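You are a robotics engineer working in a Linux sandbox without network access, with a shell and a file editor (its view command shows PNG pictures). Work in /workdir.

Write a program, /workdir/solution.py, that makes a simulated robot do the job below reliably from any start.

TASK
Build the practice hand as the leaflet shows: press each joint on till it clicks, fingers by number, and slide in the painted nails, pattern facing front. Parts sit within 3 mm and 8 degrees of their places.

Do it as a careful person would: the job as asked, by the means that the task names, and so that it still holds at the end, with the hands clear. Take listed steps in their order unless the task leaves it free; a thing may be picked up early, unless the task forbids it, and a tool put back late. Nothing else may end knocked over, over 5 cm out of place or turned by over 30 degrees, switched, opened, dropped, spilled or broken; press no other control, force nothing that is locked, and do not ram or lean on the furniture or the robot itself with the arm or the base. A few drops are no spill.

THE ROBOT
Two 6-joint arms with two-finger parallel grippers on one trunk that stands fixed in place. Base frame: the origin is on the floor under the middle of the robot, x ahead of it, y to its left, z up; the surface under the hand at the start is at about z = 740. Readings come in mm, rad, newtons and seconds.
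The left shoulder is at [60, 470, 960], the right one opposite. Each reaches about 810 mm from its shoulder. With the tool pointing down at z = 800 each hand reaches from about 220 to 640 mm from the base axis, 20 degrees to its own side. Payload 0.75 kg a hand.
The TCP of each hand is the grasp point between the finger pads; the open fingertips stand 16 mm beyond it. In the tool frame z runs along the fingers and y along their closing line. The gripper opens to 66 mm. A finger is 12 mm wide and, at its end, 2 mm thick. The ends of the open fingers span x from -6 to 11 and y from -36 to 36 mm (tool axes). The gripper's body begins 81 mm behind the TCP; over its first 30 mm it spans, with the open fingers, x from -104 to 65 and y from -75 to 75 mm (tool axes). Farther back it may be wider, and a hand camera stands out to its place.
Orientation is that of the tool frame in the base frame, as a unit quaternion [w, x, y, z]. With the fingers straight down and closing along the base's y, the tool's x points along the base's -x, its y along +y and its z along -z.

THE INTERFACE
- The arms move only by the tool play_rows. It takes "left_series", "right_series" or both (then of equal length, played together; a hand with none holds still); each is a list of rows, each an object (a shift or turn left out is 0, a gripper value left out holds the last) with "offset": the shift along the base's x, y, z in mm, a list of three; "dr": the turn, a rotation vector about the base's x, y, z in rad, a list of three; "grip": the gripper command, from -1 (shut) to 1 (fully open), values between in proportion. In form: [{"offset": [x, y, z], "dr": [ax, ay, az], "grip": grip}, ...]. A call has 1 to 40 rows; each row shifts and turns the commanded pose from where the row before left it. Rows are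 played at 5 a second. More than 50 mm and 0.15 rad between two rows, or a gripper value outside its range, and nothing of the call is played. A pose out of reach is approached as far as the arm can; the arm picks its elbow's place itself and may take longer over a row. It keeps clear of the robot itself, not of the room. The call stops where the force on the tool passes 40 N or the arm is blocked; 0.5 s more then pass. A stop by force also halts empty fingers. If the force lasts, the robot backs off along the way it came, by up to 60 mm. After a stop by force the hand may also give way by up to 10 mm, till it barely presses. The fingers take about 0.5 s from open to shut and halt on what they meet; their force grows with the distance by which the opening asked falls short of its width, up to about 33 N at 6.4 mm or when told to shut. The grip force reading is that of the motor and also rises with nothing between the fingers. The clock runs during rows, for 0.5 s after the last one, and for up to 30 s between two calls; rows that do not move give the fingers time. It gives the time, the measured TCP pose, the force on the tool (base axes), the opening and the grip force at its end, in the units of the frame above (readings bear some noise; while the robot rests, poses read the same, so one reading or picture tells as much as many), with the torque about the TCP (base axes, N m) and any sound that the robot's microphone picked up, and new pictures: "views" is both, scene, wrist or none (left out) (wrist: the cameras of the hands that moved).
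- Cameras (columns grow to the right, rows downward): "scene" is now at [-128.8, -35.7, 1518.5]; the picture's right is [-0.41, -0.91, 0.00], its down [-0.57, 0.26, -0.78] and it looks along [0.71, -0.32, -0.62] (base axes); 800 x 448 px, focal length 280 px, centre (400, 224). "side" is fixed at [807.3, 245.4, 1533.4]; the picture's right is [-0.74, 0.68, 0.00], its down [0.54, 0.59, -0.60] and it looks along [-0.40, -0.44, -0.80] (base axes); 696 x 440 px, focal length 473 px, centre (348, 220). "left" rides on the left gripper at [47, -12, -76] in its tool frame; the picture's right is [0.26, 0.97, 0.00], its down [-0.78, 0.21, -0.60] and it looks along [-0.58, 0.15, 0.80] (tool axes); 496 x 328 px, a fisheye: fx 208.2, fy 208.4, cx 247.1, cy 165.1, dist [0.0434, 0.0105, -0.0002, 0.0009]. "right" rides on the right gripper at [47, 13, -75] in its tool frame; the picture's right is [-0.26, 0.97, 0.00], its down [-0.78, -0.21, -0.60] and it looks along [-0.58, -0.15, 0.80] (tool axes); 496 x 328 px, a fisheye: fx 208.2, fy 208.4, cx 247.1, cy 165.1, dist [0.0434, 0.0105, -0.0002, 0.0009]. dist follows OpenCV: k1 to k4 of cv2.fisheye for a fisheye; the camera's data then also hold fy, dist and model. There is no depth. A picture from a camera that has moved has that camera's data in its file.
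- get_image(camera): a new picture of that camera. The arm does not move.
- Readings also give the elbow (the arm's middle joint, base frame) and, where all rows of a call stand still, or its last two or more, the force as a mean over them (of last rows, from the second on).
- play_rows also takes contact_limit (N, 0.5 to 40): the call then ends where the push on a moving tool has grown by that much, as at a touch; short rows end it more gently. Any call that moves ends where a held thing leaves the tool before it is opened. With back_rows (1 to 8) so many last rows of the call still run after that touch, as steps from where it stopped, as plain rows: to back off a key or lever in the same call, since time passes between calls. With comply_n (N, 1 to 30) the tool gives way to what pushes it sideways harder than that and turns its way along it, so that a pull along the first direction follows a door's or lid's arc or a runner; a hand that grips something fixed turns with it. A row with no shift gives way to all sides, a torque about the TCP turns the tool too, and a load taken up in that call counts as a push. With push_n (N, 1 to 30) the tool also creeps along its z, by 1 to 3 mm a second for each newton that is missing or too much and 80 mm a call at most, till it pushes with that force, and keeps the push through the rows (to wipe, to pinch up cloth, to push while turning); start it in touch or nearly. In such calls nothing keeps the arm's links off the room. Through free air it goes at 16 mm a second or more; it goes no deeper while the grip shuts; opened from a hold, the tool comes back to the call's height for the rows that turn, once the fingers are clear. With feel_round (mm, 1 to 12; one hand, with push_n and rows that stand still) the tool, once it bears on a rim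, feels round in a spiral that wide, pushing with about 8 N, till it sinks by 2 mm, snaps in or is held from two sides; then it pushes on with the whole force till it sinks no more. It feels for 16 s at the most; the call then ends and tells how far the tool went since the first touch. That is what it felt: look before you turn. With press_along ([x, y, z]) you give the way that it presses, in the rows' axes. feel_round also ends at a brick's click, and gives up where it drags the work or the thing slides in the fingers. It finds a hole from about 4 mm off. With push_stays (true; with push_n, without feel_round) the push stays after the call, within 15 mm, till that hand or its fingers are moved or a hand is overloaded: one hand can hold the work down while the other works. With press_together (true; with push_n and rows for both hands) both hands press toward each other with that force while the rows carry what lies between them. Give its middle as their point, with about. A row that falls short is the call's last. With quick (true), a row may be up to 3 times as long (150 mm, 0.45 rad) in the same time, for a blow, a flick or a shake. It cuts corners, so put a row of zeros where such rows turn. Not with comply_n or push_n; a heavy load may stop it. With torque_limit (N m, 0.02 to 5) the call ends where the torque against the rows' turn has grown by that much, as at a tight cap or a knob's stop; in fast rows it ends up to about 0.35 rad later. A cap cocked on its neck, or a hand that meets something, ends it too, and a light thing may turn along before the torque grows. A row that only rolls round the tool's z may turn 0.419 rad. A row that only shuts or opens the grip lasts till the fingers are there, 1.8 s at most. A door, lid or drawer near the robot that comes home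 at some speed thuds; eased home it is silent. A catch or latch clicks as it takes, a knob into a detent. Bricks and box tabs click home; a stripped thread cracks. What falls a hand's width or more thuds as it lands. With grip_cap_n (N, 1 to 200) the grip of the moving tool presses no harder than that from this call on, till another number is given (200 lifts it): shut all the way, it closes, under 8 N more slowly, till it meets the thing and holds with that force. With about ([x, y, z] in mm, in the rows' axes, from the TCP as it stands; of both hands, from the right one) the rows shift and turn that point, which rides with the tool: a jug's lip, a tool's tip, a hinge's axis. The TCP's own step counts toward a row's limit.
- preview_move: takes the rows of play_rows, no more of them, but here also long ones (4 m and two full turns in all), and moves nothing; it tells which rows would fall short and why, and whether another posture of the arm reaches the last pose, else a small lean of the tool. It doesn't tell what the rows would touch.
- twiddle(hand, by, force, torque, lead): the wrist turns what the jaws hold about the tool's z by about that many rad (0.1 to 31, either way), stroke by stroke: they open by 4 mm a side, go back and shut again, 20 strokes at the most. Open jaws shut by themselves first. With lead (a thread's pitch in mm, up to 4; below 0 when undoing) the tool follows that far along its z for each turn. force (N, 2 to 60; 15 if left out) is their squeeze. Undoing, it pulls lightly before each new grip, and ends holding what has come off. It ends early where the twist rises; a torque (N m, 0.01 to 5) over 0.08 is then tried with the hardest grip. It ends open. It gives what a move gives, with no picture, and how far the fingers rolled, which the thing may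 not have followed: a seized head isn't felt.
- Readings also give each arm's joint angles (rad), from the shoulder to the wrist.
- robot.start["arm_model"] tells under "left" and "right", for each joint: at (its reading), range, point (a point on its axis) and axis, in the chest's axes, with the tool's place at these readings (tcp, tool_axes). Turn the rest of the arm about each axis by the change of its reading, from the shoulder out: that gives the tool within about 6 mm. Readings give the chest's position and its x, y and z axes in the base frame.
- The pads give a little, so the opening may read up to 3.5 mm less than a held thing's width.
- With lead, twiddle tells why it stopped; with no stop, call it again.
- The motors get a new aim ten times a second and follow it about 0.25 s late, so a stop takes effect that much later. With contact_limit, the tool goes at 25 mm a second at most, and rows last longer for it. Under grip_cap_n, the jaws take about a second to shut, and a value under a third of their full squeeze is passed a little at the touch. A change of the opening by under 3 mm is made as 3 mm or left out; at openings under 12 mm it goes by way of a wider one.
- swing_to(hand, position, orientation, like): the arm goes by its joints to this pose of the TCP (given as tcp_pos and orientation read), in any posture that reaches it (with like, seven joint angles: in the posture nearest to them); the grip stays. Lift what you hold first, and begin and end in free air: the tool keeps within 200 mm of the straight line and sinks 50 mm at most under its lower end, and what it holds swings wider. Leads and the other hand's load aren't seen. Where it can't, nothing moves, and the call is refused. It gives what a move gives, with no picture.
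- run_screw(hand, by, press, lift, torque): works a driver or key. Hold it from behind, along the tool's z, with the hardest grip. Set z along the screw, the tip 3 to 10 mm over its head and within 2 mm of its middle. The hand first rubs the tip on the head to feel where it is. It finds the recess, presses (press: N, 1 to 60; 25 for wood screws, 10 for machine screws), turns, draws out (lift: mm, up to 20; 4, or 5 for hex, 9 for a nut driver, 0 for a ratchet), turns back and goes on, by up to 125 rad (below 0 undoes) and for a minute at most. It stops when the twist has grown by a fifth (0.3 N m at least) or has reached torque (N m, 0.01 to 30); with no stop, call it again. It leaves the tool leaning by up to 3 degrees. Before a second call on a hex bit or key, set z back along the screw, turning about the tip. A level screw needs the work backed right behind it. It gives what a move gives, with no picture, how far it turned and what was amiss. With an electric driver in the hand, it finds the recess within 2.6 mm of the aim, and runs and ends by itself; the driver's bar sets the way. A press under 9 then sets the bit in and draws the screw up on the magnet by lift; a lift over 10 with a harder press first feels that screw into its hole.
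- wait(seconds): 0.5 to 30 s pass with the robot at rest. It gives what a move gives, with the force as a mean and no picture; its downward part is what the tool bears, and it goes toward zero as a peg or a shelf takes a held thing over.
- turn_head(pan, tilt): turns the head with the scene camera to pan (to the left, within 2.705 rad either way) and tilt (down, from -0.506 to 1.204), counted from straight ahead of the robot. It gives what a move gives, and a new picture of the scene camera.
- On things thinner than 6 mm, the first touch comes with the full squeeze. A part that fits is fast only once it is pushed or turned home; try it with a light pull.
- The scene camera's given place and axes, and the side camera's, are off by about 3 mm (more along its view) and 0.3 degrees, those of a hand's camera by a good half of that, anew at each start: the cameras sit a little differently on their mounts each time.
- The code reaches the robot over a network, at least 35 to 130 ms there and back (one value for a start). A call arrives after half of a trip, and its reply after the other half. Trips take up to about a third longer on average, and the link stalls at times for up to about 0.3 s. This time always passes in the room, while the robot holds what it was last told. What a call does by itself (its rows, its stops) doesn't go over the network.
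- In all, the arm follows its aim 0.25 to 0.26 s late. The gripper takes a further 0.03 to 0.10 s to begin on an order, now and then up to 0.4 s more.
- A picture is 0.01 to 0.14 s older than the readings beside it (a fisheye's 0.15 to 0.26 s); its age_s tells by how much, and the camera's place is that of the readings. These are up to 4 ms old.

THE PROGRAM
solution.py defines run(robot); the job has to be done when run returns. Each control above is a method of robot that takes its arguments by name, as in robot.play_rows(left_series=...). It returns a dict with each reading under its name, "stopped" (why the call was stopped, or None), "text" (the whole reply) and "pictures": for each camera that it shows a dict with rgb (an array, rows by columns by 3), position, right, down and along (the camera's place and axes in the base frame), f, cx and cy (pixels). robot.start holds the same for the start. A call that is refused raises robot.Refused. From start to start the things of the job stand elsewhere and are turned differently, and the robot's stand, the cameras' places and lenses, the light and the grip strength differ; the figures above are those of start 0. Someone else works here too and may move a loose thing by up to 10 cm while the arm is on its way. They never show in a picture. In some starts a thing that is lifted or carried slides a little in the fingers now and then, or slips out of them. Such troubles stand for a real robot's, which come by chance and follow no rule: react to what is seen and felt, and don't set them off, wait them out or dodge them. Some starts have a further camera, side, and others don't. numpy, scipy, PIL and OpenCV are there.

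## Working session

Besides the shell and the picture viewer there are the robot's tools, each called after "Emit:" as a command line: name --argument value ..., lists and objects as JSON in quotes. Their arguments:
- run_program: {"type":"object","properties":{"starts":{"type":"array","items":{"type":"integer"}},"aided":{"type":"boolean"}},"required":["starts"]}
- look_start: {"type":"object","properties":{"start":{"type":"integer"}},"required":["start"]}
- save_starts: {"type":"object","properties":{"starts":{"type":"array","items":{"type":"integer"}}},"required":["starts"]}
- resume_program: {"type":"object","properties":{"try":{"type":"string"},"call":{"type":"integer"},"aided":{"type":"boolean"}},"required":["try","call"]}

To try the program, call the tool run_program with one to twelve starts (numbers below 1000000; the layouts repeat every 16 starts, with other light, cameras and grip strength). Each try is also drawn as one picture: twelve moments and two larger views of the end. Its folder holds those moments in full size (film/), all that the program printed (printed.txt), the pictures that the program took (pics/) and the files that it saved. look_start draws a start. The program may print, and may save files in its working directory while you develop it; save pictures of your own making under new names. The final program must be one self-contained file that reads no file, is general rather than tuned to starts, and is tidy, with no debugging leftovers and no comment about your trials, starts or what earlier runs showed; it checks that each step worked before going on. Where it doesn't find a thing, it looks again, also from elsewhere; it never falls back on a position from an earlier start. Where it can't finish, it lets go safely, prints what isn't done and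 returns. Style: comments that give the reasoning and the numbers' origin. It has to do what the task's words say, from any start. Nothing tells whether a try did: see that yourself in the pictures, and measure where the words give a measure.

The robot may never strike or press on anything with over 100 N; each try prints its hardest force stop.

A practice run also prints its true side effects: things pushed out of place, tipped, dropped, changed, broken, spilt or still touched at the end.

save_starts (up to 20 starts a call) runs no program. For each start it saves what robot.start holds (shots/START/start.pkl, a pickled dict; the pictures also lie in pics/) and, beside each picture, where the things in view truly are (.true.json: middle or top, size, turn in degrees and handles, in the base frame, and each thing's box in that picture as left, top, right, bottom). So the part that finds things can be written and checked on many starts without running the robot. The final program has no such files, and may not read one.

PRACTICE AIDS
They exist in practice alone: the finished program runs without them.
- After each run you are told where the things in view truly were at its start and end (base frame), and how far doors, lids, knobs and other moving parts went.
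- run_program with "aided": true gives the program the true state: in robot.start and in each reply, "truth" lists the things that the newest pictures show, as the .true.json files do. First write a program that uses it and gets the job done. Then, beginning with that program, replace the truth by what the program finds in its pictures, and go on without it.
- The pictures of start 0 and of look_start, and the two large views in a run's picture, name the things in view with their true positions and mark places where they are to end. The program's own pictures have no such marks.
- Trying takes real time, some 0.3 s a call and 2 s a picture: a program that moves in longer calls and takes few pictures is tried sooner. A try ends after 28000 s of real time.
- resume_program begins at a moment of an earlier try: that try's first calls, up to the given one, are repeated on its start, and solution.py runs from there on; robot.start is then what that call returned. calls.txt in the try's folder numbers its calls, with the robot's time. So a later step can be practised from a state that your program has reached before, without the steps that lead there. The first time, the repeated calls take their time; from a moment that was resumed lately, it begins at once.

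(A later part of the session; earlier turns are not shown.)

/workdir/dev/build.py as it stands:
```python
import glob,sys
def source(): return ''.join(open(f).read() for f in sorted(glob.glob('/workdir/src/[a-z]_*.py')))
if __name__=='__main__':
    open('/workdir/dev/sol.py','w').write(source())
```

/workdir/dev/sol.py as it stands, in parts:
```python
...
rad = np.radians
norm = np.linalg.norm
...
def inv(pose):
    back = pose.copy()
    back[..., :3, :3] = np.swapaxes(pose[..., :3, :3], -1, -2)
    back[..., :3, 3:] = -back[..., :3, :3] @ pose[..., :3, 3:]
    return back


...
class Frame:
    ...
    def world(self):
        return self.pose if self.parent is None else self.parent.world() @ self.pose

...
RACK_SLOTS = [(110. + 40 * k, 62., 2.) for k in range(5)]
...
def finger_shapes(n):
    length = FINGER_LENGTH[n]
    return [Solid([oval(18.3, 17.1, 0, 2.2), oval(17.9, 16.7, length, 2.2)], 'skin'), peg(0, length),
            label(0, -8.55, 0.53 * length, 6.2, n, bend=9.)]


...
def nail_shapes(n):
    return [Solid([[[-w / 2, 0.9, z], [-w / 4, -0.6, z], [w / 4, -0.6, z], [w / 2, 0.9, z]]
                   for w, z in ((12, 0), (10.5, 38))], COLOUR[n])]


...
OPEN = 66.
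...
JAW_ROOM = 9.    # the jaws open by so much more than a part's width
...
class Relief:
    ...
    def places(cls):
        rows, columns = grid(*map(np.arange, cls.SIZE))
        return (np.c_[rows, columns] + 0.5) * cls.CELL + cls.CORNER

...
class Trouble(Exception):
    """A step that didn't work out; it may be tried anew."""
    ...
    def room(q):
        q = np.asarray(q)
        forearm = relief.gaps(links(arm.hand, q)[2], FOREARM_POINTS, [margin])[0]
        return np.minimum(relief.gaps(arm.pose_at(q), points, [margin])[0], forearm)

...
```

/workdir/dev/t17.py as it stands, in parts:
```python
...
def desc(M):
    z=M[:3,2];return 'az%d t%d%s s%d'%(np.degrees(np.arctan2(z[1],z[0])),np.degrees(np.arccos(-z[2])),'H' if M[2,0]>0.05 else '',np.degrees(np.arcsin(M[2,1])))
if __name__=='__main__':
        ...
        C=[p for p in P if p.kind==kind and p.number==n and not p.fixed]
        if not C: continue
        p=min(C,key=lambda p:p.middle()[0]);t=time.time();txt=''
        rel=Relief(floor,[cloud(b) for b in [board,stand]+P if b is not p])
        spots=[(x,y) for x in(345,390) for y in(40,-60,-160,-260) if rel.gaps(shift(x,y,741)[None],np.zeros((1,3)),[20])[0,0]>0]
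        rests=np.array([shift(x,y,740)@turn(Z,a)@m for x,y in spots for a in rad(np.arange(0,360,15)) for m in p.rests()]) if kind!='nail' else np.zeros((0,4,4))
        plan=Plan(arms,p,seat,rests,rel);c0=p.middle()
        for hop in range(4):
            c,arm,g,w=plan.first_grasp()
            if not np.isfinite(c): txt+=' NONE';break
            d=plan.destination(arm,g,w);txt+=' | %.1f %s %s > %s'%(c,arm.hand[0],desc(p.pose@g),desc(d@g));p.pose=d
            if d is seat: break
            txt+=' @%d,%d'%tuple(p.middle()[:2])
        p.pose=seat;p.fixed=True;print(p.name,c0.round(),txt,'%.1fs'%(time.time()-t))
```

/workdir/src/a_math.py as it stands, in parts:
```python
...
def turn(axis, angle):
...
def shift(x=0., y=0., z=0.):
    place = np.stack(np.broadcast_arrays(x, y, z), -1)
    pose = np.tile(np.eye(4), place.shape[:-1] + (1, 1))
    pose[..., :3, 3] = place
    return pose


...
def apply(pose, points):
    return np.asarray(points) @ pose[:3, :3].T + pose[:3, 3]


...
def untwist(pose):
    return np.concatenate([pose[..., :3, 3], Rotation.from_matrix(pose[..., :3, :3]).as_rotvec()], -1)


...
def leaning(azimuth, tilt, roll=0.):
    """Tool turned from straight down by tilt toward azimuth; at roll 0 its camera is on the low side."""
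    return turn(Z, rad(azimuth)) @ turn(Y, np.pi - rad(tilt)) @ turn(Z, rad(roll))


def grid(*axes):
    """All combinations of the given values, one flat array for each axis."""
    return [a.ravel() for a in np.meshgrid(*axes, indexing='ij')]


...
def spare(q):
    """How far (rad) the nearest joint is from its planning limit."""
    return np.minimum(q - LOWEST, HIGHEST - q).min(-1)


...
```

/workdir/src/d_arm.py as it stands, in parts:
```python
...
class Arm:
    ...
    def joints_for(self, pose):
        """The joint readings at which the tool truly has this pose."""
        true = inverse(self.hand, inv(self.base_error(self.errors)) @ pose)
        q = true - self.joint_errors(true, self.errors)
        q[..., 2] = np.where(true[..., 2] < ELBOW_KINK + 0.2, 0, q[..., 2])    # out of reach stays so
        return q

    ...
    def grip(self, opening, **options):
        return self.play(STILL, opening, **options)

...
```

```bash
cd /workdir && cat > src/f_parts.py <<'E'


# ---------------------------------------------------------------- parts and their grasps

PAD_MIDDLE = 3.5    # of the pointed pads, along the tool's x
# pose: of the tool in the part's axes; pressing: the cost of pressing the part on so;
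# loose: good only for moving a lying part, as it may turn in the jaws.
GRASP = np.dtype([('pose', float, (4, 4)), ('width', float), ('pressing', float), ('loose', bool)])
TILTS = (0, 15, 30, 37, 45, 52, 60, 75, 90, 105, 120, 135)
AROUND = np.arange(0, 360, 15)


def grasp_family(width, azimuths, tilts, heights, depths, x=0., askew=0., pressing=0.):
    """Grasps across a part's axis, or askew to it; depth is how far along the jaws the axis lies.

    Pressing wants the camera on the low side, where it sees the joint, and a deep, low, steep grip.
    """
    azimuth, tilt, roll, height, depth = grid(azimuths, tilts, (0, 180), heights, depths)
    grasps = np.zeros(len(tilt), GRASP)
    grasps['pose'] = (shift(x, 0, height) @ turn(Z, rad(azimuth)) @ turn(X, rad(askew)) @ leaning(0, tilt, roll)
                      @ shift(-PAD_MIDDLE, 0, -depth))
    cost = pressing + ((tilt - 38) / 25) ** 2 + (depth - min(depths)) / 8 + (height - min(heights)) / 40
    grasps['pressing'] = np.where((roll == 0) & (tilt >= 25) & (tilt <= 80) & (askew == 0), cost, np.inf)
    grasps['width'], grasps['loose'] = width, askew != 0
    return grasps


@functools.lru_cache(None)
def grasps_of(kind, length):
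    if kind == 'cuff':
        families = [grasp_family(41.6, (0, 180), TILTS, (13,), (8,)),
                    grasp_family(57.4, (90, 270), TILTS, (13,), (8,), pressing=0.7)]
    elif kind == 'palm':
        families = [grasp_family(26.5, (0, 180), TILTS[:7], (68,), (4,), x, pressing=abs(x) / 15) for x in (-25, 0, 25)]
        families.append(grasp_family(56.3, (90, 270), TILTS[4:], (11,), (8,), pressing=np.inf))
    elif kind == 'nail':
        families = [grasp_family(2, (0, 180), TILTS[:8] + (68,), (32,), (10,)),
                    grasp_family(11, (90, 270), TILTS[:9] + (68,), (32,), (10,), pressing=1.5)]
    else:
        families = [grasp_family(18.3, AROUND, TILTS, (14, 20) if length < 40 else (14, 22, length - 18), (5, 11))]
        families += [grasp_family(23, AROUND, (37, 45, 52, 60, 75, 105, 120, 128, 135, 143), (16,), (11,), askew=askew)
                     for askew in (-22, 22)]
        if kind == 'tip':
            families.append(grasp_family(length, AROUND, (90,), (length / 2,), (11,), askew=90))
    return np.concatenate(families)


class Part(Frame):
    """A part of the kit, wherever it is."""

    def __init__(self, kind, number, pose):
        shapes = {'cuff': cuff_shapes, 'palm': palm_shapes, 'tip': tip_shapes,
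                  'finger': lambda: finger_shapes(number), 'nail': lambda: nail_shapes(number)}[kind]()
        super().__init__(pose, None, shapes)
        self.kind, self.number = kind, number
        self.name = kind + (' %d' % number if number else '')
        self.round = kind in ('finger', 'tip')
        self.length = max(solid.points[:, Z].max() for solid in self.solids)
        self.grasps = grasps_of(kind, self.length)
        self.fixed = False    # pressed on for good

    def middle(self):
        return apply(self.world(), (0, 0, self.length / 2))

    def rests(self):
        """Poses in which it may be put down on a level top at the origin."""
        lying = shift(z=8.6) @ turn(X, np.pi / 2) @ shift(z=-self.length / 2)
        return [np.eye(4), lying] if self.round else [np.eye(4)]


# ---------------------------------------------------------------- choosing grasps

REGRASP = 2.5    # the cost of putting a part down and taking it anew


def holding_cost(arm, places, grasps, relief, coarse=False):
    """For each pose of a part and each grasp, the cost of taking or leaving it there: by joints and room."""
    upward = np.einsum('pi,gij->pgj', places[:, Z, :3], grasps['pose'][:, :3, :3])    # in the tool's axes
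    standing = np.abs(places[:, Z, Z, None]) > 0.7
    # Slanting jaws would tip a standing part, and past 17 degrees the lower one can't get under a lying one.
    place, grasp = np.nonzero((np.abs(upward[..., Y]) < 0.3) & (upward[..., Z] < -0.15) & ~(standing & grasps['loose']))
    costs = np.full(upward.shape[:2], np.inf)
    if len(place):
        tools = places[place] @ grasps['pose'][grasp]
        left = spare(arm.joints_for(tools))
        if not coarse:
            left = np.minimum(left, spare(arm.joints_for(shift(z=45) @ tools)) + 0.05)
        for width in np.unique(grasps['width']):
            these = (left > 0) & (grasps['width'][grasp] == width)
            costs[place[these], grasp[these]] = (1.5 * np.clip(1 - left[these] / 0.25, 0, 1) ** 2
                                                 + relief.cost(tools[these], min(width + JAW_ROOM, OPEN), coarse))
    return costs + 8 * upward[..., Y] ** 2 + grasps['loose']


def pressing_cost(arm, seat, grasps, relief):
    """The same for pressing a part on; near a straight wrist the force readings go wild."""
    costs = grasps['pressing'].copy()
    some = np.isfinite(costs)
    if some.any():
        costs[some] += (holding_cost(arm, seat[None], grasps[some], relief)[0]
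                        + 4 * np.clip(0.6 - arm.joints_for(seat @ grasps['pose'][some])[:, 4], 0, 1))
    return costs


class Plan:
    """The cheapest way to bring a part to its seat, by way of the given resting poses if need be."""

    def __init__(self, arms, part, seat, rests, relief):
        self.arms, self.part, self.seat, self.rests, self.relief = arms, part, seat, rests, relief
        self.pressing = np.array([pressing_cost(arm, seat, part.grasps, relief) for arm in arms])
        self.onward, self.rest_values = self.pressing, None

    def value_rests(self):
        """What each resting pose costs from there on, with up to two more regrasps."""
        if self.rest_values is None:
            resting = np.array([holding_cost(arm, self.rests, self.part.grasps, self.relief, True) for arm in self.arms])
            for _ in range(3):
                self.rest_values = REGRASP + (resting + self.onward[:, None]).min((0, 2))
                self.onward = np.minimum(self.pressing, (resting + self.rest_values[:, None]).min(1))

    def first_grasp(self, shunned=()):
        """Cost, arm and grasp for taking the part where it is; shunned are tool poses that failed."""
        place, grasps = self.part.world(), self.part.grasps
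        taking = np.array([holding_cost(arm, place[None], grasps, self.relief)[0] for arm in self.arms])
        for pose in shunned:
            off = untwist(inv(pose) @ place @ grasps['pose'])
            taking += 2 * ((norm(off[:, :3], axis=1) < 20) & (norm(off[:, 3:], axis=1) < 0.35))
        if (taking + self.pressing).min() > REGRASP + 0.5:
            self.value_rests()
        total = taking + self.onward
        arm, grasp = np.unravel_index(total.argmin(), total.shape)
        return total.min(), self.arms[arm], grasps[grasp:grasp + 1].copy()

    def destination(self, arm, grasp):
        """Where to bring the part as it lies in the jaws: the seat, or else a resting pose."""
        direct = pressing_cost(arm, self.seat, grasp, self.relief)[0]
        if np.isfinite(direct) and self.rest_values is None:
            return self.seat
        self.value_rests()
        total = holding_cost(arm, self.rests, grasp, self.relief)[:, 0] + self.rest_values
        if not np.isfinite(min(direct, total.min())):
            raise Trouble('nowhere to bring the %s' % self.part.name)
        return self.seat if direct <= total.min() else self.rests[total.argmin()]
E
python - <<'E'
p='dev/t17.py';s=open(p).read()
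s=s.replace("c,arm,g,w=plan.first_grasp()","c,arm,G=plan.first_grasp();g=G['pose'][0]").replace("plan.destination(arm,g,w)","plan.destination(arm,G)").replace("'%(c,arm.hand[0],","'%(c,arm.hand[0]+('*%d'%G['width'][0] if G['loose'][0] else ''),")
s=s.replace("else np.zeros((0,4,4))","else np.array([B@shift(*c)@turn(Z,a) for c in RACK_SLOTS for a in (0,np.pi)])")
s=s.replace("        if not C: continue\n","        if not C:\n            p=Part(kind,n,seat);p.fixed=True;P.append(p);continue\n")
s=s.replace("print(p.name,","(st==4 or txt.count('|')>1 or 'NONE' in txt or c>2.5) and kind!='nail' or st==4 or 0\n        if st==4 or (kind!='nail' and txt.count('|')>2) or 'NONE' in txt: print(p.name,").replace("p.pose=seat;p.fixed=True;(st==4 or txt.count('|')>1 or 'NONE' in txt or c>2.5) and kind!='nail' or st==4 or 0","p.pose=seat;p.fixed=True")
s=s.replace(" s%d'%(np.degrees(np.arctan2(z[1],z[0])),np.degrees(np.arccos(-z[2])),'H' if M[2,0]>0.05 else '',np.degrees(np.arcsin(M[2,1])))","%s'%(np.degrees(np.arctan2(z[1],z[0])),np.degrees(np.arccos(-z[2]))+.5,'H' if M[2,0]>0.05 else '','s' if abs(M[2,1])>.1 else '')")
s=s.replace("c0.round()","c0[:2].round()")
open(p,'w').write(s)
E
python dev/build.py; cd dev; (python t17.py 4 0 1 2 3 5 6 7 > /tmp/a.txt & python t17.py 8 9 10 11 12 13 14 15 > /tmp/b.txt; wait); cat /tmp/a.txt /tmp/b.txt | sed 's/az//g'
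```

```text
== start 4 16
cuff [499.  63.]  | 2.9 l 15 t30H > -90 t30H @390,40 | 0.3 r 89 t37 > 90 t37 0.3s
palm [588. 122.]  | 2.3 l -90 t60 > -90 t60 0.1s
finger 1 [ 377. -273.]  | 2.5 r -82 t39H > 105 t52 @345,40 | 0.0 l -150 t37 > -75 t37 2.5s
finger 2 [ 475. -158.]  | 0.7 r 90 t45 > 90 t45 0.1s
finger 3 [ 457. -321.]  | 2.5 r 71 t45H > 89 t45 @390,-60 | 0.0 r -15 t37 > 74 t37 3.1s
finger 4 [ 475. -198.]  | 0.2 r 90 t37 > 90 t37 0.1s
finger 5 [ 475. -238.]  | 0.0 r 74 t37 > 74 t37 0.2s
tip [ 538. -158.]  | 2.9 r 0 t60 > 0 t60 0.1s
tip [ 538. -238.]  | 0.2 r 74 t45 > 74 t45 0.1s
tip [ 573. -209.]  | 6.3 r -55 t16 > 90 t15 @345,40 | 2.6 r 90 t53 > 179 t37H @345,-160 | 0.1 r 89 t45 > 90 t45 2.3s
tip [ 678. -248.]  | 7.2 r*35 15 t30 > 14 t30 @345,40 | 2.6 r 105 t53 > 179 t37H @345,-160 | 0.1 r 89 t45 > 90 t45 2.3s
nail 1 [ 605. -238.]  | 2.6 r 0 t60 > 0 t60 0.1s
nail 2 [ 605. -318.]  | 3.5 r 0 t52 > 0 t52 0.1s
nail 3 [ 605. -198.]  | 2.6 r 0 t60 > 0 t60 0.0s
nail 4 [ 605. -158.]  | 5.7 r 90 t37H > 90 t37H @605,-198 | 2.5 r 0 t37 > 0 t37 0.1s
nail 5 [ 605. -278.]  | 3.3 r 0 t52 > 0 t52 0.1s
== start 0 15
finger 1 [ 471. -427.]  | 5.1 r -134 t1 > 18 t0 @345,-60 | 2.6 l -105 t45 > -90 t45H @390,40 | 0.1 l 14 t45 > -75 t45 2.2s
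tip [ 525. -183.]  | 5.1 r 69 t29H > -45 t30H @345,-60 | 2.6 r 135 t45 > 105 t45H @345,40 | 0.1 l -135 t37 > -60 t37 2.3s
tip [ 525. -239.]  | 7.4 r*35 135 t15 > -180 t15 @345,-60 | 2.6 r 90 t53 > -150 t37H @345,-260 | 0.1 r 120 t45 > 90 t45 2.3s
tip [ 663. -341.]  | 5.3 r 18 t19 > -60 t45 @345,-160 | 2.5 r 120 t45 > 89 t45H @390,-60 | 0.0 r 0 t37 > 90 t37 2.3s
== start 1 16
finger 1 [ 401. -277.]  | 5.0 r 135 t1 > 18 t0 @345,-60 | 2.5 l -105 t45 > -90 t45H @390,40 | 0.0 l 14 t37 > -75 t37 2.3s
tip [ 488. -408.]  | 5.0 r 143 t16 > 90 t15 @345,40 | 2.5 r 90 t53 > 105 t37H @345,40 | 0.0 l -135 t37 > -60 t37 2.3s
tip [ 518. -160.]  | 6.3 r 128 t14H > 89 t15H @345,40 | 2.7 l -90 t53 > -120 t37H @390,40 | 0.2 l -15 t45 > -75 t45 2.4s
tip [ 563. -163.]  | 7.4 r*23 58 t16H > 112 t15H @345,-60 | 2.6 r 90 t53 > 179 t37H @345,-160 | 0.1 r 89 t45 > 90 t45 2.4s
tip [ 566. -203.]  | 5.1 r 73 t14 > -75 t15 @345,-60 | 2.6 r 105 t53 > 179 t37H @345,-160 | 0.1 r 89 t45 > 90 t45 2.3s
== start 2 13
finger 1 [ 412. -299.]  | 5.0 r 150 t1 > 18 t0 @345,-60 | 2.5 l -105 t45 > -90 t45H @390,40 | 0.0 l 14 t37 > -75 t37 2.3s
tip [590.  37.]  NONE 2.2s
tip [ 696. -211.]  | 7.4 r*23 14 t37 > -68 t38 @345,-160 | 2.5 r 90 t45 > 89 t45H @390,-60 | 0.0 r 0 t37 > 90 t37 2.3s
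== start 3 16
tip [498.  69.]  | 7.2 l*23 23 t37 > -112 t38 @345,40 | 2.5 r 90 t53 > 105 t37H @345,40 | 0.0 l -135 t37 > -60 t37 2.2s
tip [ 521. -152.]  | 6.2 r 28 t14 > 44 t15 @345,40 | 2.7 l -135 t45 > -90 t45H @390,40 | 0.2 l 14 t45 > -75 t45 2.3s
tip [ 573. -160.]  | 8.7 r*35 35 t30 > 14 t30 @345,40 | 2.6 r 105 t53 > 179 t37H @345,-160 | 0.1 r 89 t45 > 90 t45 2.3s
tip [ 681. -308.]  | 7.6 r*23 -23 t31H > 112 t30H @345,40 | 2.6 r 90 t53 > 179 t37H @345,-160 | 0.1 r 89 t45 > 90 t45 2.5s
== start 5 16
finger 1 [ 409. -309.]  | 5.0 r 172 t1 > 18 t0 @345,-60 | 2.5 l -105 t45 > -90 t45H @390,40 | 0.0 l 14 t37 > -75 t37 2.4s
tip [ 633. -223.]  NONE 2.2s
== start 6 16
tip [459. -47.]  | 5.0 r 6 t14H > 89 t15H @345,40 | 2.5 l -90 t53 > -120 t37H @390,40 | 0.0 l 0 t37 > -60 t37 2.2s
tip [ 518. -130.]  | 5.2 r 89 t29H > -45 t30H @345,-60 | 2.7 r 135 t45 > 89 t45H @390,-60 | 0.2 r -15 t45 > 74 t45 2.2s
tip [ 629. -181.]  NONE 2.1s
tip [ 636. -271.]  NONE 2.1s
== start 7 16
tip [ 575. -327.]  | 5.4 r 50 t16H > 90 t15H @345,40 | 2.6 r 90 t53 > 179 t37H @345,-160 | 0.1 r 89 t45 > 90 t45 2.2s
tip [ 638. -193.]  NONE 2.1s
tip [ 712. -326.]  | 10.3 r*23 -1 t31H > 113 t30H @345,-60 | 2.5 r 135 t45 > 89 t45H @390,-60 | 0.0 r 0 t37 > 90 t37 2.2s
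== start 8 16
finger 1 [ 458. -363.]  | 6.0 r -139 t1 > 18 t0 @345,-60 | 2.5 l -105 t45 > -90 t45H @390,40 | 0.0 l 14 t37 > -75 t37 2.5s
tip [ 560. -162.]  NONE 2.1s
tip [ 581. -202.]  | 7.1 r*35 4 t15 > 0 t15 @345,-60 | 2.6 r 90 t53 > 179 t37H @345,-160 | 0.1 r 89 t45 > 90 t45 2.2s
tip [ 688. -198.]  | 8.5 r*35 0 t30H > -180 t30H @345,-160 | 2.6 r 90 t45 > 89 t45H @390,-60 | 0.1 r 0 t45 > 90 t45 2.2s
== start 9 16
tip [ 504. -388.]  | 5.0 r 164 t15H > 90 t15H @345,40 | 2.5 r 90 t53 > 105 t37H @345,40 | 0.0 l -135 t37 > -60 t37 2.2s
tip [ 559. -176.]  | 5.2 r 99 t29 > -45 t30 @345,-60 | 2.6 r 135 t45 > 89 t45H @390,-60 | 0.1 r 0 t45 > 90 t45 2.4s
tip [583.  41.]  | 7.7 l*23 -69 t52 > -112 t53 @345,40 | 2.6 r 90 t53 > 179 t37H @345,-160 | 0.1 r 89 t45 > 90 t45 2.4s
== start 10 16
tip [ 521. -239.]  | 7.0 r*35 -2 t15 > -180 t15 @345,-60 | 2.5 r 90 t53 > 105 t37H @345,40 | 0.0 l -135 t37 > -60 t37 2.5s
tip [524.  87.]  | 5.4 l -54 t29H > -90 t30H @345,-60 | 2.7 r 90 t53 > -90 t37H @345,-160 | 0.2 r 165 t45 > 74 t45 2.3s
tip [ 574. -212.]  | 6.4 r -79 t1 > -146 t0 @345,-60 | 2.6 r 90 t53 > 179 t37H @345,-160 | 0.1 r 89 t45 > 90 t45 2.2s
tip [ 704. -342.]  | 7.9 r*35 -19 t30 > -29 t30 @345,-260 | 2.6 r -119 t38H > 89 t52 @390,-60 | 0.1 r 0 t45 > 90 t45 2.4s
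== start 11 16
finger 1 [ 429. -290.]  NONE 2.2s
tip [ 558. -173.]  | 6.1 r 130 t14H > 89 t15H @345,40 | 2.5 l -90 t53 > -120 t37H @390,40 | 0.0 l 0 t37 > -60 t37 2.3s
tip [ 562. -257.]  | 5.2 r 123 t1 > -146 t0 @345,-60 | 2.7 r 90 t53 > -90 t37H @345,-160 | 0.2 r 165 t45 > 74 t45 2.4s
tip [565.  48.]  | 7.7 l*23 -79 t52 > -83 t53 @390,-60 | 2.7 r 75 t53 > 179 t37H @345,-160 | 0.1 r 89 t45 > 90 t45 2.3s
tip [ 600. -378.]  | 7.1 r*35 -88 t15 > -180 t15 @345,-60 | 2.6 r 90 t53 > 179 t37H @345,-160 | 0.1 r 89 t45 > 90 t45 2.3s
tip [ 712. -267.]  | 6.0 r 27 t29 > -45 t30 @345,-60 | 2.5 r 135 t45 > 89 t45H @390,-60 | 0.0 r 0 t37 > 90 t37 2.3s
== start 12 16
finger 1 [ 475. -293.]  NONE 2.1s
tip [ 550. -231.]  | 7.2 r*35 48 t15 > -180 t15 @345,-60 | 2.7 r 90 t53 > -90 t37H @345,-160 | 0.2 r 165 t45 > 74 t45 2.2s
tip [ 616. -347.]  | 7.3 r*35 99 t15 > 0 t15 @345,-60 | 2.6 r 90 t53 > 179 t37H @345,-160 | 0.1 r 89 t45 > 90 t45 2.3s
tip [ 636. -182.]  NONE 2.1s
== start 13 16
tip [ 578. -193.]  | 7.4 r*35 -2 t15H > 0 t15H @345,-60 | 2.6 r 90 t53 > 179 t37H @345,-160 | 0.1 r 89 t45 > 90 t45 2.1s
tip [583.  44.]  | 7.4 l*23 -69 t54 > -113 t53 @345,40 | 2.6 l -135 t45 > -105 t45H @345,-60 | 0.1 r 149 t30 > 74 t30 2.1s
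tip [ 737. -288.]  | 11.1 r*23 -8 t44 > -68 t45 @345,-160 | 2.5 r 90 t45 > 89 t45H @390,-60 | 0.0 r 0 t37 > 90 t37 2.1s
== start 14 16
finger 1 [ 394. -260.]  | 5.0 r -168 t16H > 90 t15H @345,40 | 2.5 r 90 t53 > 149 t37H @345,-60 | 0.0 l -105 t37 > -75 t37 2.1s
finger 2 [ 486. -137.]  | 5.3 r 108 t29H > -45 t30H @345,-60 | 2.5 r 135 t45 > 105 t45H @345,40 | 0.0 l -135 t37 > -60 t37 3.2s
tip [ 541. -135.]  NONE 2.0s
tip [ 577. -201.]  | 7.5 r*35 24 t15 > 0 t15 @345,-60 | 2.7 r 90 t53 > -90 t37H @345,-160 | 0.2 r 165 t45 > 74 t45 2.2s
tip [ 580. -130.]  NONE 2.2s
tip [ 667. -162.]  | 9.5 r*35 4 t30 > -29 t30 @345,-260 | 2.6 r -119 t38H > 89 t52 @390,-60 | 0.1 r 0 t45 > 90 t45 2.2s
== start 15 16
finger 1 [ 420. -285.]  | 6.0 r -65 t14 > 44 t15 @345,40 | 2.5 l -135 t45 > -90 t45H @390,40 | 0.0 l 14 t37 > -75 t37 2.3s
tip [ 512. -200.]  | 5.2 r 108 t1 > -146 t0 @345,-60 | 2.7 r 90 t53 > -90 t37H @345,-160 | 0.2 r 165 t45 > 74 t45 2.3s
tip [ 727. -335.]  | 9.3 r*23 -22 t37 > -68 t38 @345,-160 | 2.6 r 90 t45 > 89 t45H @390,-60 | 0.1 r 0 t45 > 90 t45 2.2s
```

```bash
cd /workdir; ls; ls src dev runs | head -120; wc -l src/*.py; cat src/a_math.py src/b_shapes.py
```

```text
dev
pics
runs
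shots
solution.py
src
start0
tools
v
dev:
P.json
P1.0.json
P1.6.json
P2.2.json
__pycache__
ba.py
build.py
cal.pkl
dbg.py
exp.py
kin.py
load.py
ov1.6.pkl
shapes.py
show.py
sol.py
t1.py
t10.py
t11.py
t12.py
t13.py
t14.py
t15.py
t16.py
t17.py
t2.py
t3.py
t4.py
t5.py
t6.py
t7.py
t8.py
t9.py
vis.py

runs:
002_start1
003_start4
004_start4
005_start4
005_start9
006_start4
007_start4
008_start4
009_start4
010_start4
011_start4
012_start4
013_start4
014_start4
014_start9
015_start4
016_start4
017_start4
018_start4
018_start9
019_start9

src:
a_math.py
b_shapes.py
c_vision.py
d_arm.py
e_clearance.py
f_parts.py
  142 src/a_math.py
  207 src/b_shapes.py
  231 src/c_vision.py
  212 src/d_arm.py
  116 src/e_clearance.py
  143 src/f_parts.py
 1051 total
import functools
import itertools

import cv2
import numpy as np
from scipy.spatial.transform import Rotation

# ---------------------------------------------------------------- poses
# A pose is a 4 x 4 matrix in mm; the helpers also take stacks of them.

X, Y, Z = 0, 1, 2
UP = np.array([0., 0., 1.])
rad = np.radians
norm = np.linalg.norm


def turn(axis, angle):
    angle = np.asarray(angle, float)
    pose = np.zeros(angle.shape + (4, 4))
    i, j = (axis + 1) % 3, (axis + 2) % 3
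    pose[..., 3, 3] = pose[..., axis, axis] = 1
    pose[..., i, i] = pose[..., j, j] = np.cos(angle)
    pose[..., j, i] = np.sin(angle)
    pose[..., i, j] = -np.sin(angle)
    return pose


def shift(x=0., y=0., z=0.):
    place = np.stack(np.broadcast_arrays(x, y, z), -1)
    pose = np.tile(np.eye(4), place.shape[:-1] + (1, 1))
    pose[..., :3, 3] = place
    return pose


def inv(pose):
    back = pose.copy()
    back[..., :3, :3] = np.swapaxes(pose[..., :3, :3], -1, -2)
    back[..., :3, 3:] = -back[..., :3, :3] @ pose[..., :3, 3:]
    return back


def apply(pose, points):
    return np.asarray(points) @ pose[:3, :3].T + pose[:3, 3]


def unit(vectors):
    return vectors / (norm(vectors, axis=-1, keepdims=True) + 1e-12)


def twist(six):
    """The pose made of a shift and a rotation vector."""
    pose = shift(*six[:3])
    pose[:3, :3] = Rotation.from_rotvec(six[3:]).as_matrix()
    return pose


def untwist(pose):
    return np.concatenate([pose[..., :3, 3], Rotation.from_matrix(pose[..., :3, :3]).as_rotvec()], -1)


def step_between(a, b):
    """Shift and turn from pose a to pose b, in the axes that both are given in."""
    return np.r_[b[:3, 3] - a[:3, 3], untwist(b @ inv(a))[3:]]


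def stepped(pose, six):
    moved = twist(np.r_[0, 0, 0, six[3:]]) @ pose
    moved[:3, 3] = pose[:3, 3] + six[:3]
    return moved


def leaning(azimuth, tilt, roll=0.):
    """Tool turned from straight down by tilt toward azimuth; at roll 0 its camera is on the low side."""
    return turn(Z, rad(azimuth)) @ turn(Y, np.pi - rad(tilt)) @ turn(Z, rad(roll))


def grid(*axes):
    """All combinations of the given values, one flat array for each axis."""
    return [a.ravel() for a in np.meshgrid(*axes, indexing='ij')]


# ---------------------------------------------------------------- kinematics
# Link lengths and limits are those of robot.start["arm_model"]; the left arm
# is the right one with joints 1, 4 and 6 counted the other way round.

SIDE = {'right': 1, 'left': -1}
UPPER_ARM, FOREARM, HAND, ELBOW_KINK = 305.9, 300.0, 199.6, 0.1957
# Limits for planning: joint 3 stops 0.3 rad short of a straight elbow and joint 5
# 0.3 rad short of a straight wrist, where rows could flip the posture.
LOWEST = np.array([-1.5, -1.5, ELBOW_KINK + 0.3, -2.4, 0.3, -2.85])
HIGHEST = np.array([2.2, 1.19, 2.8, 2.4, 2.1, 2.85])


def shoulder(hand):
    return np.array([60., -470. * SIDE[hand], 960.])


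def links(hand, q):
    """Poses of shoulder, elbow, wrist and tool for joint angles q."""
    q = np.moveaxis(np.asarray(q, float), -1, 0)
    side = SIDE[hand]
    base = shift(*shoulder(hand)) @ turn(Z, side * q[0])
    elbow = base @ turn(Y, q[1] + ELBOW_KINK) @ shift(z=UPPER_ARM)
    wrist = elbow @ turn(Y, q[2] - ELBOW_KINK) @ shift(z=FOREARM) @ turn(Z, side * q[3])
    return base, elbow, wrist, wrist @ turn(Y, q[4]) @ turn(Z, side * q[5]) @ shift(z=HAND)


def forward(hand, q):
    return links(hand, q)[3]


def inverse(hand, pose):
    """Joint angles with the elbow up and the wrist bent; out of reach gives a straight elbow."""
    side = SIDE[hand]
    wrist = pose[..., :3, 3] - HAND * pose[..., :3, 2] - shoulder(hand)
    span = norm(wrist, axis=-1)
    azimuth = np.arctan2(wrist[..., Y], wrist[..., X])
    pitch = np.arccos(wrist[..., Z] / span)

    def corner(near, far):
        return np.arccos(np.clip((near ** 2 + span ** 2 - far ** 2) / (2 * near * span), -1, 1))

    upper, lower = pitch - corner(UPPER_ARM, FOREARM), pitch + corner(FOREARM, UPPER_ARM)
    rest = turn(Y, -lower) @ turn(Z, -azimuth) @ pose
    return np.stack([side * azimuth, upper - ELBOW_KINK, lower - upper + ELBOW_KINK,
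                     side * np.arctan2(rest[..., 1, 2], rest[..., 0, 2]),
                     np.arccos(np.clip(rest[..., 2, 2], -1, 1)),
                     side * np.arctan2(rest[..., 2, 1], -rest[..., 2, 0])], -1)


def spare(q):
    """How far (rad) the nearest joint is from its planning limit."""
    return np.minimum(q - LOWEST, HIGHEST - q).min(-1)


def jacobian(hand, q, point=(0, 0, 0)):
    """Shift and turn, in base axes, of a point of the tool for each joint."""
    base, elbow, wrist, tool = links(hand, q)
    side = SIDE[hand]
    axes = np.array([side * UP, base[:3, Y], base[:3, Y], side * wrist[:3, Z], wrist[:3, Y], side * tool[:3, Z]])
    pivots = np.array([m[:3, 3] for m in (base, base, elbow, wrist, wrist, wrist)])
    return np.c_[np.cross(axes, apply(tool, point) - pivots), axes].T


# ---------------------------------------------------------------- shapes

# Typical colours of the surfaces. They only decide which colour difference marks an edge.
PAINT = {'skin': (200, 150, 118), 'white': (205, 203, 200), 'board': (72, 84, 92), 'table': (145, 145, 150),
         'black': (55, 53, 55), 'steel': (105, 108, 112), 'green': (110, 150, 110), 'hole': (30, 25, 22),
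         'robot': (32, 32, 33), 'room': (170, 168, 168), 'grey': (165, 167, 170), 'orange': (190, 80, 45),
         'blue': (75, 135, 185), 'pink': (190, 85, 135), 'purple': (90, 45, 135)}
INK = {name: i for i, name in enumerate(PAINT)}


class Solid:
    """A convex solid lofted through rings of equally many points."""

    def __init__(self, rings, paint, ends=(True, True), drawn=True):
        rings = np.array(rings, float)
        self.rings, self.paint, self.drawn = rings, INK[paint], drawn
        self.points = rings.reshape(-1, 3)
        self.middle = (self.points.min(0) + self.points.max(0)) / 2
        self.radius = norm(self.points - self.middle, axis=1).max()
        ahead = np.roll(rings, -1, 1)
        caps = [np.cross(rings[i] - rings[i].mean(0), ahead[i] - rings[i].mean(0)).sum(0) for i in (0, -1)]
        normals = unit(np.vstack([np.cross(ahead[1:] - rings[:-1], rings[1:] - ahead[:-1]).reshape(-1, 3),
                                  -caps[0], caps[1]]))
        self.normals = normals * np.sign(normals[-1] @ (rings[-1].mean(0) - rings[0].mean(0)))
        self.offsets = (self.points @ self.normals.T).max(0)
        # An edge is two points and the two faces that meet there. An end that
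        # merges into another solid has no rim.
        corner = np.arange(len(self.points)).reshape(rings.shape[:2])
        face = corner[:-1]
        cap = np.full((1, rings.shape[1]), face.size)
        around = np.stack([corner, np.roll(corner, -1, 1), np.vstack([cap, face]), np.vstack([face, cap + 1])], -1)
        along = np.stack([corner[:-1], corner[1:], np.roll(face, 1, 1), face], -1)
        around = around[(0 if ends[0] else 1):(None if ends[1] else -1)]
        self.edges = np.vstack([around.reshape(-1, 4), along.reshape(-1, 4)])

    def outline(self, eye):
        """The edges between a face that looks at the eye and one that looks away."""
        facing = self.normals @ eye > self.offsets
        return self.edges[(facing[self.edges[:, 2]] != facing[self.edges[:, 3]]) & self.drawn, :2]

    def hit(self, eye, rays):
        """How far each ray goes till it enters the solid."""
        depth = np.full(len(rays), np.inf)
        to_middle = self.middle - eye
        ahead = rays @ to_middle
        near = np.nonzero((to_middle @ to_middle - ahead ** 2 < self.radius ** 2) & (ahead > -self.radius))[0]
        if len(near):
            slope = rays[near] @ self.normals.T
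            entering = slope <= -1e-9
            cut = (self.offsets - self.normals @ eye) / np.where(entering, slope, np.maximum(slope, 1e-9))
            first, last = np.where(entering, cut, -np.inf).max(1), np.where(entering, np.inf, cut).min(1)
            depth[near] = np.where((first < last) & (first > 0), first, np.inf)
        return depth

    def distance(self, points):
        """A lower bound of each point's distance; below 0 inside."""
        return (points @ self.normals.T - self.offsets).max(-1)

    def cloud(self, pitch):
        """Points on the surface, about pitch apart."""
        rings = np.concatenate([self.rings[:1].mean(1, keepdims=True) + 0 * self.rings[:1], self.rings,
                                self.rings[-1:].mean(1, keepdims=True) + 0 * self.rings[:1]])
        for _ in range(2):
            rings = np.concatenate([np.linspace(a, b, int(norm(b - a, axis=1).max() / pitch) + 2)
                                    for a, b in zip(rings, rings[1:])])
            rings = np.swapaxes(np.concatenate([rings, rings[:, :1]], 1), 0, 1)
        points = rings.reshape(-1, 3)
        return points[np.unique(np.round(points / pitch), axis=0, return_index=True)[1]]


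class Mark:
    """A patch of another colour on a surface; its corners go anticlockwise, seen from outside."""

    def __init__(self, points, normal, inner, outer):
        self.points = np.array(points, float)
        self.normal = np.broadcast_to(np.array(normal, float), self.points.shape)
        self.inner, self.outer = INK[inner], INK[outer]
        corner = np.arange(len(self.points))
        self.edges = np.c_[corner, np.roll(corner, -1)]

    def outline(self, eye):
        return self.edges[(unit(eye - self.points) * self.normal).sum(1) > 0.25]


class Frame:
    """Something with a pose in its parent's axes and, mostly, shapes."""

    def __init__(self, pose, parent=None, shapes=()):
        self.pose, self.parent, self.shapes = pose, parent, list(shapes)
        self.solids = [shape for shape in self.shapes if isinstance(shape, Solid)]

    def world(self):
        return self.pose if self.parent is None else self.parent.world() @ self.pose

    def chain(self):
        return [self] + (self.parent.chain() if self.parent else [])

    def attach(self, parent):
        """Rides with another parent from now on, without moving."""
        pose = self.world()
        self.pose, self.parent = (pose if parent is None else inv(parent.world()) @ pose), parent


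def oval(width, depth, z, power=2., x=0., count=24):
    angle = (np.arange(count) + 0.5) * 2 * np.pi / count
    ring = np.c_[np.cos(angle), np.sin(angle)]
    # The corners stand out a little, so that the polygon is as wide as the oval on average.
    ring = np.sign(ring) * np.abs(ring) ** (2 / power) * [width / 2, depth / 2] / np.cos(np.pi / count) ** 0.66
    return np.c_[ring + [x, 0], np.full(count, z)]


def dovetail(front, back, depth, z, x=0., y=0., inset=0.):
    """The keyed cross-section of all pegs and holes: wide side to the front."""
    a, b, d = front / 2 - 1.3 * inset, back / 2 - 0.75 * inset, depth / 2 - inset
    return np.array([[-a, -d, z], [a, -d, z], [b, d, z], [-b, d, z]]) + [x, y, 0]


def oblong(x0, x1, y0, y1, z):
    return [[x0, y0, z], [x1, y0, z], [x1, y1, z], [x0, y1, z]]


def block(x0, x1, y0, y1, z0, z1, paint, drawn=True):
    return Solid([oblong(x0, x1, y0, y1, z0), oblong(x0, x1, y0, y1, z1)], paint, drawn=drawn)


# The kit. Each part's origin is the middle of its foot, with z up and y to the back.
# The sizes are those of the product, measured in close pictures of its parts.
COLOUR = {1: 'grey', 2: 'orange', 3: 'blue', 4: 'pink', 5: 'purple'}    # of label and nail, from the leaflet
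FINGER_LENGTH = {1: 27.5, 2: 43.5, 3: 52.5, 4: 47.5, 5: 34.5}           # without the peg
PALM_SEAT = {1: (-73., 0., 52.4), **{n: ((n - 3.5) * 25.5, 0., 85.4) for n in (2, 3, 4, 5)}}
PEG_HEIGHT, BOARD_THICKNESS = 9.5, 8.
HOLDERS = [(110. + 40 * k, y, 0.) for y in (-68., -5.) for k in range(5)]
RACK_SLOTS = [(110. + 40 * k, 62., 2.) for k in range(5)]


def peg(x, z):
    return Solid([dovetail(9, 5, 6.4, z + up, x, 0, inset) for up, inset in ((0, 0), (7.6, 0), (PEG_HEIGHT, 1))], 'white')


def board_shapes():
    holders = [Solid([dovetail(9, 4.1, 6, z, x, y, inset) for z, inset in ((0, 0), (7, 1))], 'white')
               for x, y, _ in HOLDERS]
    return [block(-900, 900, -500, 600, -30, -BOARD_THICKNESS, 'table', drawn=False),
            block(-300, 300, -105, 105, -BOARD_THICKNESS, 0, 'board'),
            block(93.2, 287, 52, 73, 0, 11.6, 'white')] + holders


def stand_shapes():
    return [Solid([oval(d, d, z, count=48) for d, z in ((114.7, 0), (114.7, 15.5), (110.7, 16.4))], 'black'),
            Solid([dovetail(23.4, 13, 11, z, inset=inset) for z, inset in ((16.4, 0), (58, 0), (60, 1.5))], 'steel')]


def cuff_shapes():
    rings = [oval(57.4 - inset, 41.6 - inset, z, 2.27, count=36) for z, inset in ((0, 2), (1.75, 0), (20.25, 0), (22, 2))]
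    return [Solid(rings, 'green'), Mark(dovetail(25.4, 16.5, 12.9, 22), UP, 'hole', 'green')]


def label(x, y, z, radius, n, bend=1e4):
    """The numbered dot on a front that curves back with the radius bend."""
    angle = np.arange(20) * np.pi / 10
    round_by = radius * np.cos(angle) / bend
    points = np.c_[x + bend * np.sin(round_by), y + bend * (1 - np.cos(round_by)), z + radius * np.sin(angle)]
    return Mark(points, np.c_[np.sin(round_by), -np.cos(round_by), 0 * angle], COLOUR[n] if n > 1 else 'white', 'skin')


def palm_shapes():
    rings = [oval(*ring, count=32) for ring in (
        (53.9, 36.7, 0, 2), (56.3, 38, 11.4, 2), (91, 31.7, 41.3, 3.6), (100.8, 27.2, 62.4, 4.4),
        (102.9, 24.4, 82, 4.4), (99.6, 21.2, 85.4, 4.4))]
    ball = [oval(31.9, 29.1, 21.8, x=-33.9), oval(22.2, 19.7, 38.4, x=-67.6), oval(20.2, 19.7, 52.4, x=-73)]
    return ([Solid(rings[1:], 'skin', ends=(False, True)), Solid(rings[:2], 'skin', ends=(True, False)),
             Solid(ball, 'skin', ends=(False, True)), label(-61.9, -13.6, 38.7, 5.8, 1)]
            + [peg(x, z) for x, _, z in PALM_SEAT.values()]
            + [label(PALM_SEAT[n][0], -14, 74.9, 5.8, n) for n in (2, 3, 4, 5)])


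def finger_shapes(n):
    length = FINGER_LENGTH[n]
    return [Solid([oval(18.3, 17.1, 0, 2.2), oval(17.9, 16.7, length, 2.2)], 'skin'), peg(0, length),
            label(0, -8.55, 0.53 * length, 6.2, n, bend=9.)]


def tip_shapes():
    def behind_bed(width, depth, y, z):
        """The part of an oval that lies behind the nail bed, which is flat at y = -2."""
        start = -np.arcsin(((2 + y) / (depth / 2)) ** (2.7 / 2))
        angle = np.linspace(start, np.pi - start, 15)
        ring = np.c_[np.cos(angle), np.sin(angle)]
        return np.c_[np.sign(ring) * np.abs(ring) ** (2 / 2.7) * [width / 2, depth / 2] + [0, y], np.full(15, z)]

    return [Solid([oval(*ring, 2.7) for ring in ((17.2, 16.2, 0), (18.8, 17.35, 11), (18.9, 17.2, 23.9))], 'skin'),
            Solid([behind_bed(*ring) for ring in ((18.9, 17.2, 0, 23.9), (17.5, 16.3, 0, 29), (14.6, 12.9, 0.3, 33),
                                                  (9.3, 7, 0.6, 35.5))], 'skin', ends=(False, True))]


def nail_shapes(n):
    return [Solid([[[-w / 2, 0.9, z], [-w / 4, -0.6, z], [w / 4, -0.6, z], [w / 2, 0.9, z]]
                   for w, z in ((12, 0), (10.5, 38))], COLOUR[n])]


def jaw_shapes(side):
    """A jaw is a pointed wedge; its pad lies at y = 0. The sizes are from its silhouettes."""
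    rings = [oblong(x0, x1, 0, side * thick, z) for z, x0, x1, thick in (
        (-81, -28, 29, 29), (-52, -28, 29, 27), (-15, -15, 17, 14), (5, -5.5, 11, 5.8), (16, 0.5, 7.5, 2))]
    return [Solid(rings[:3], 'robot', drawn=False), Solid(rings[2:], 'robot', drawn=False)]
```

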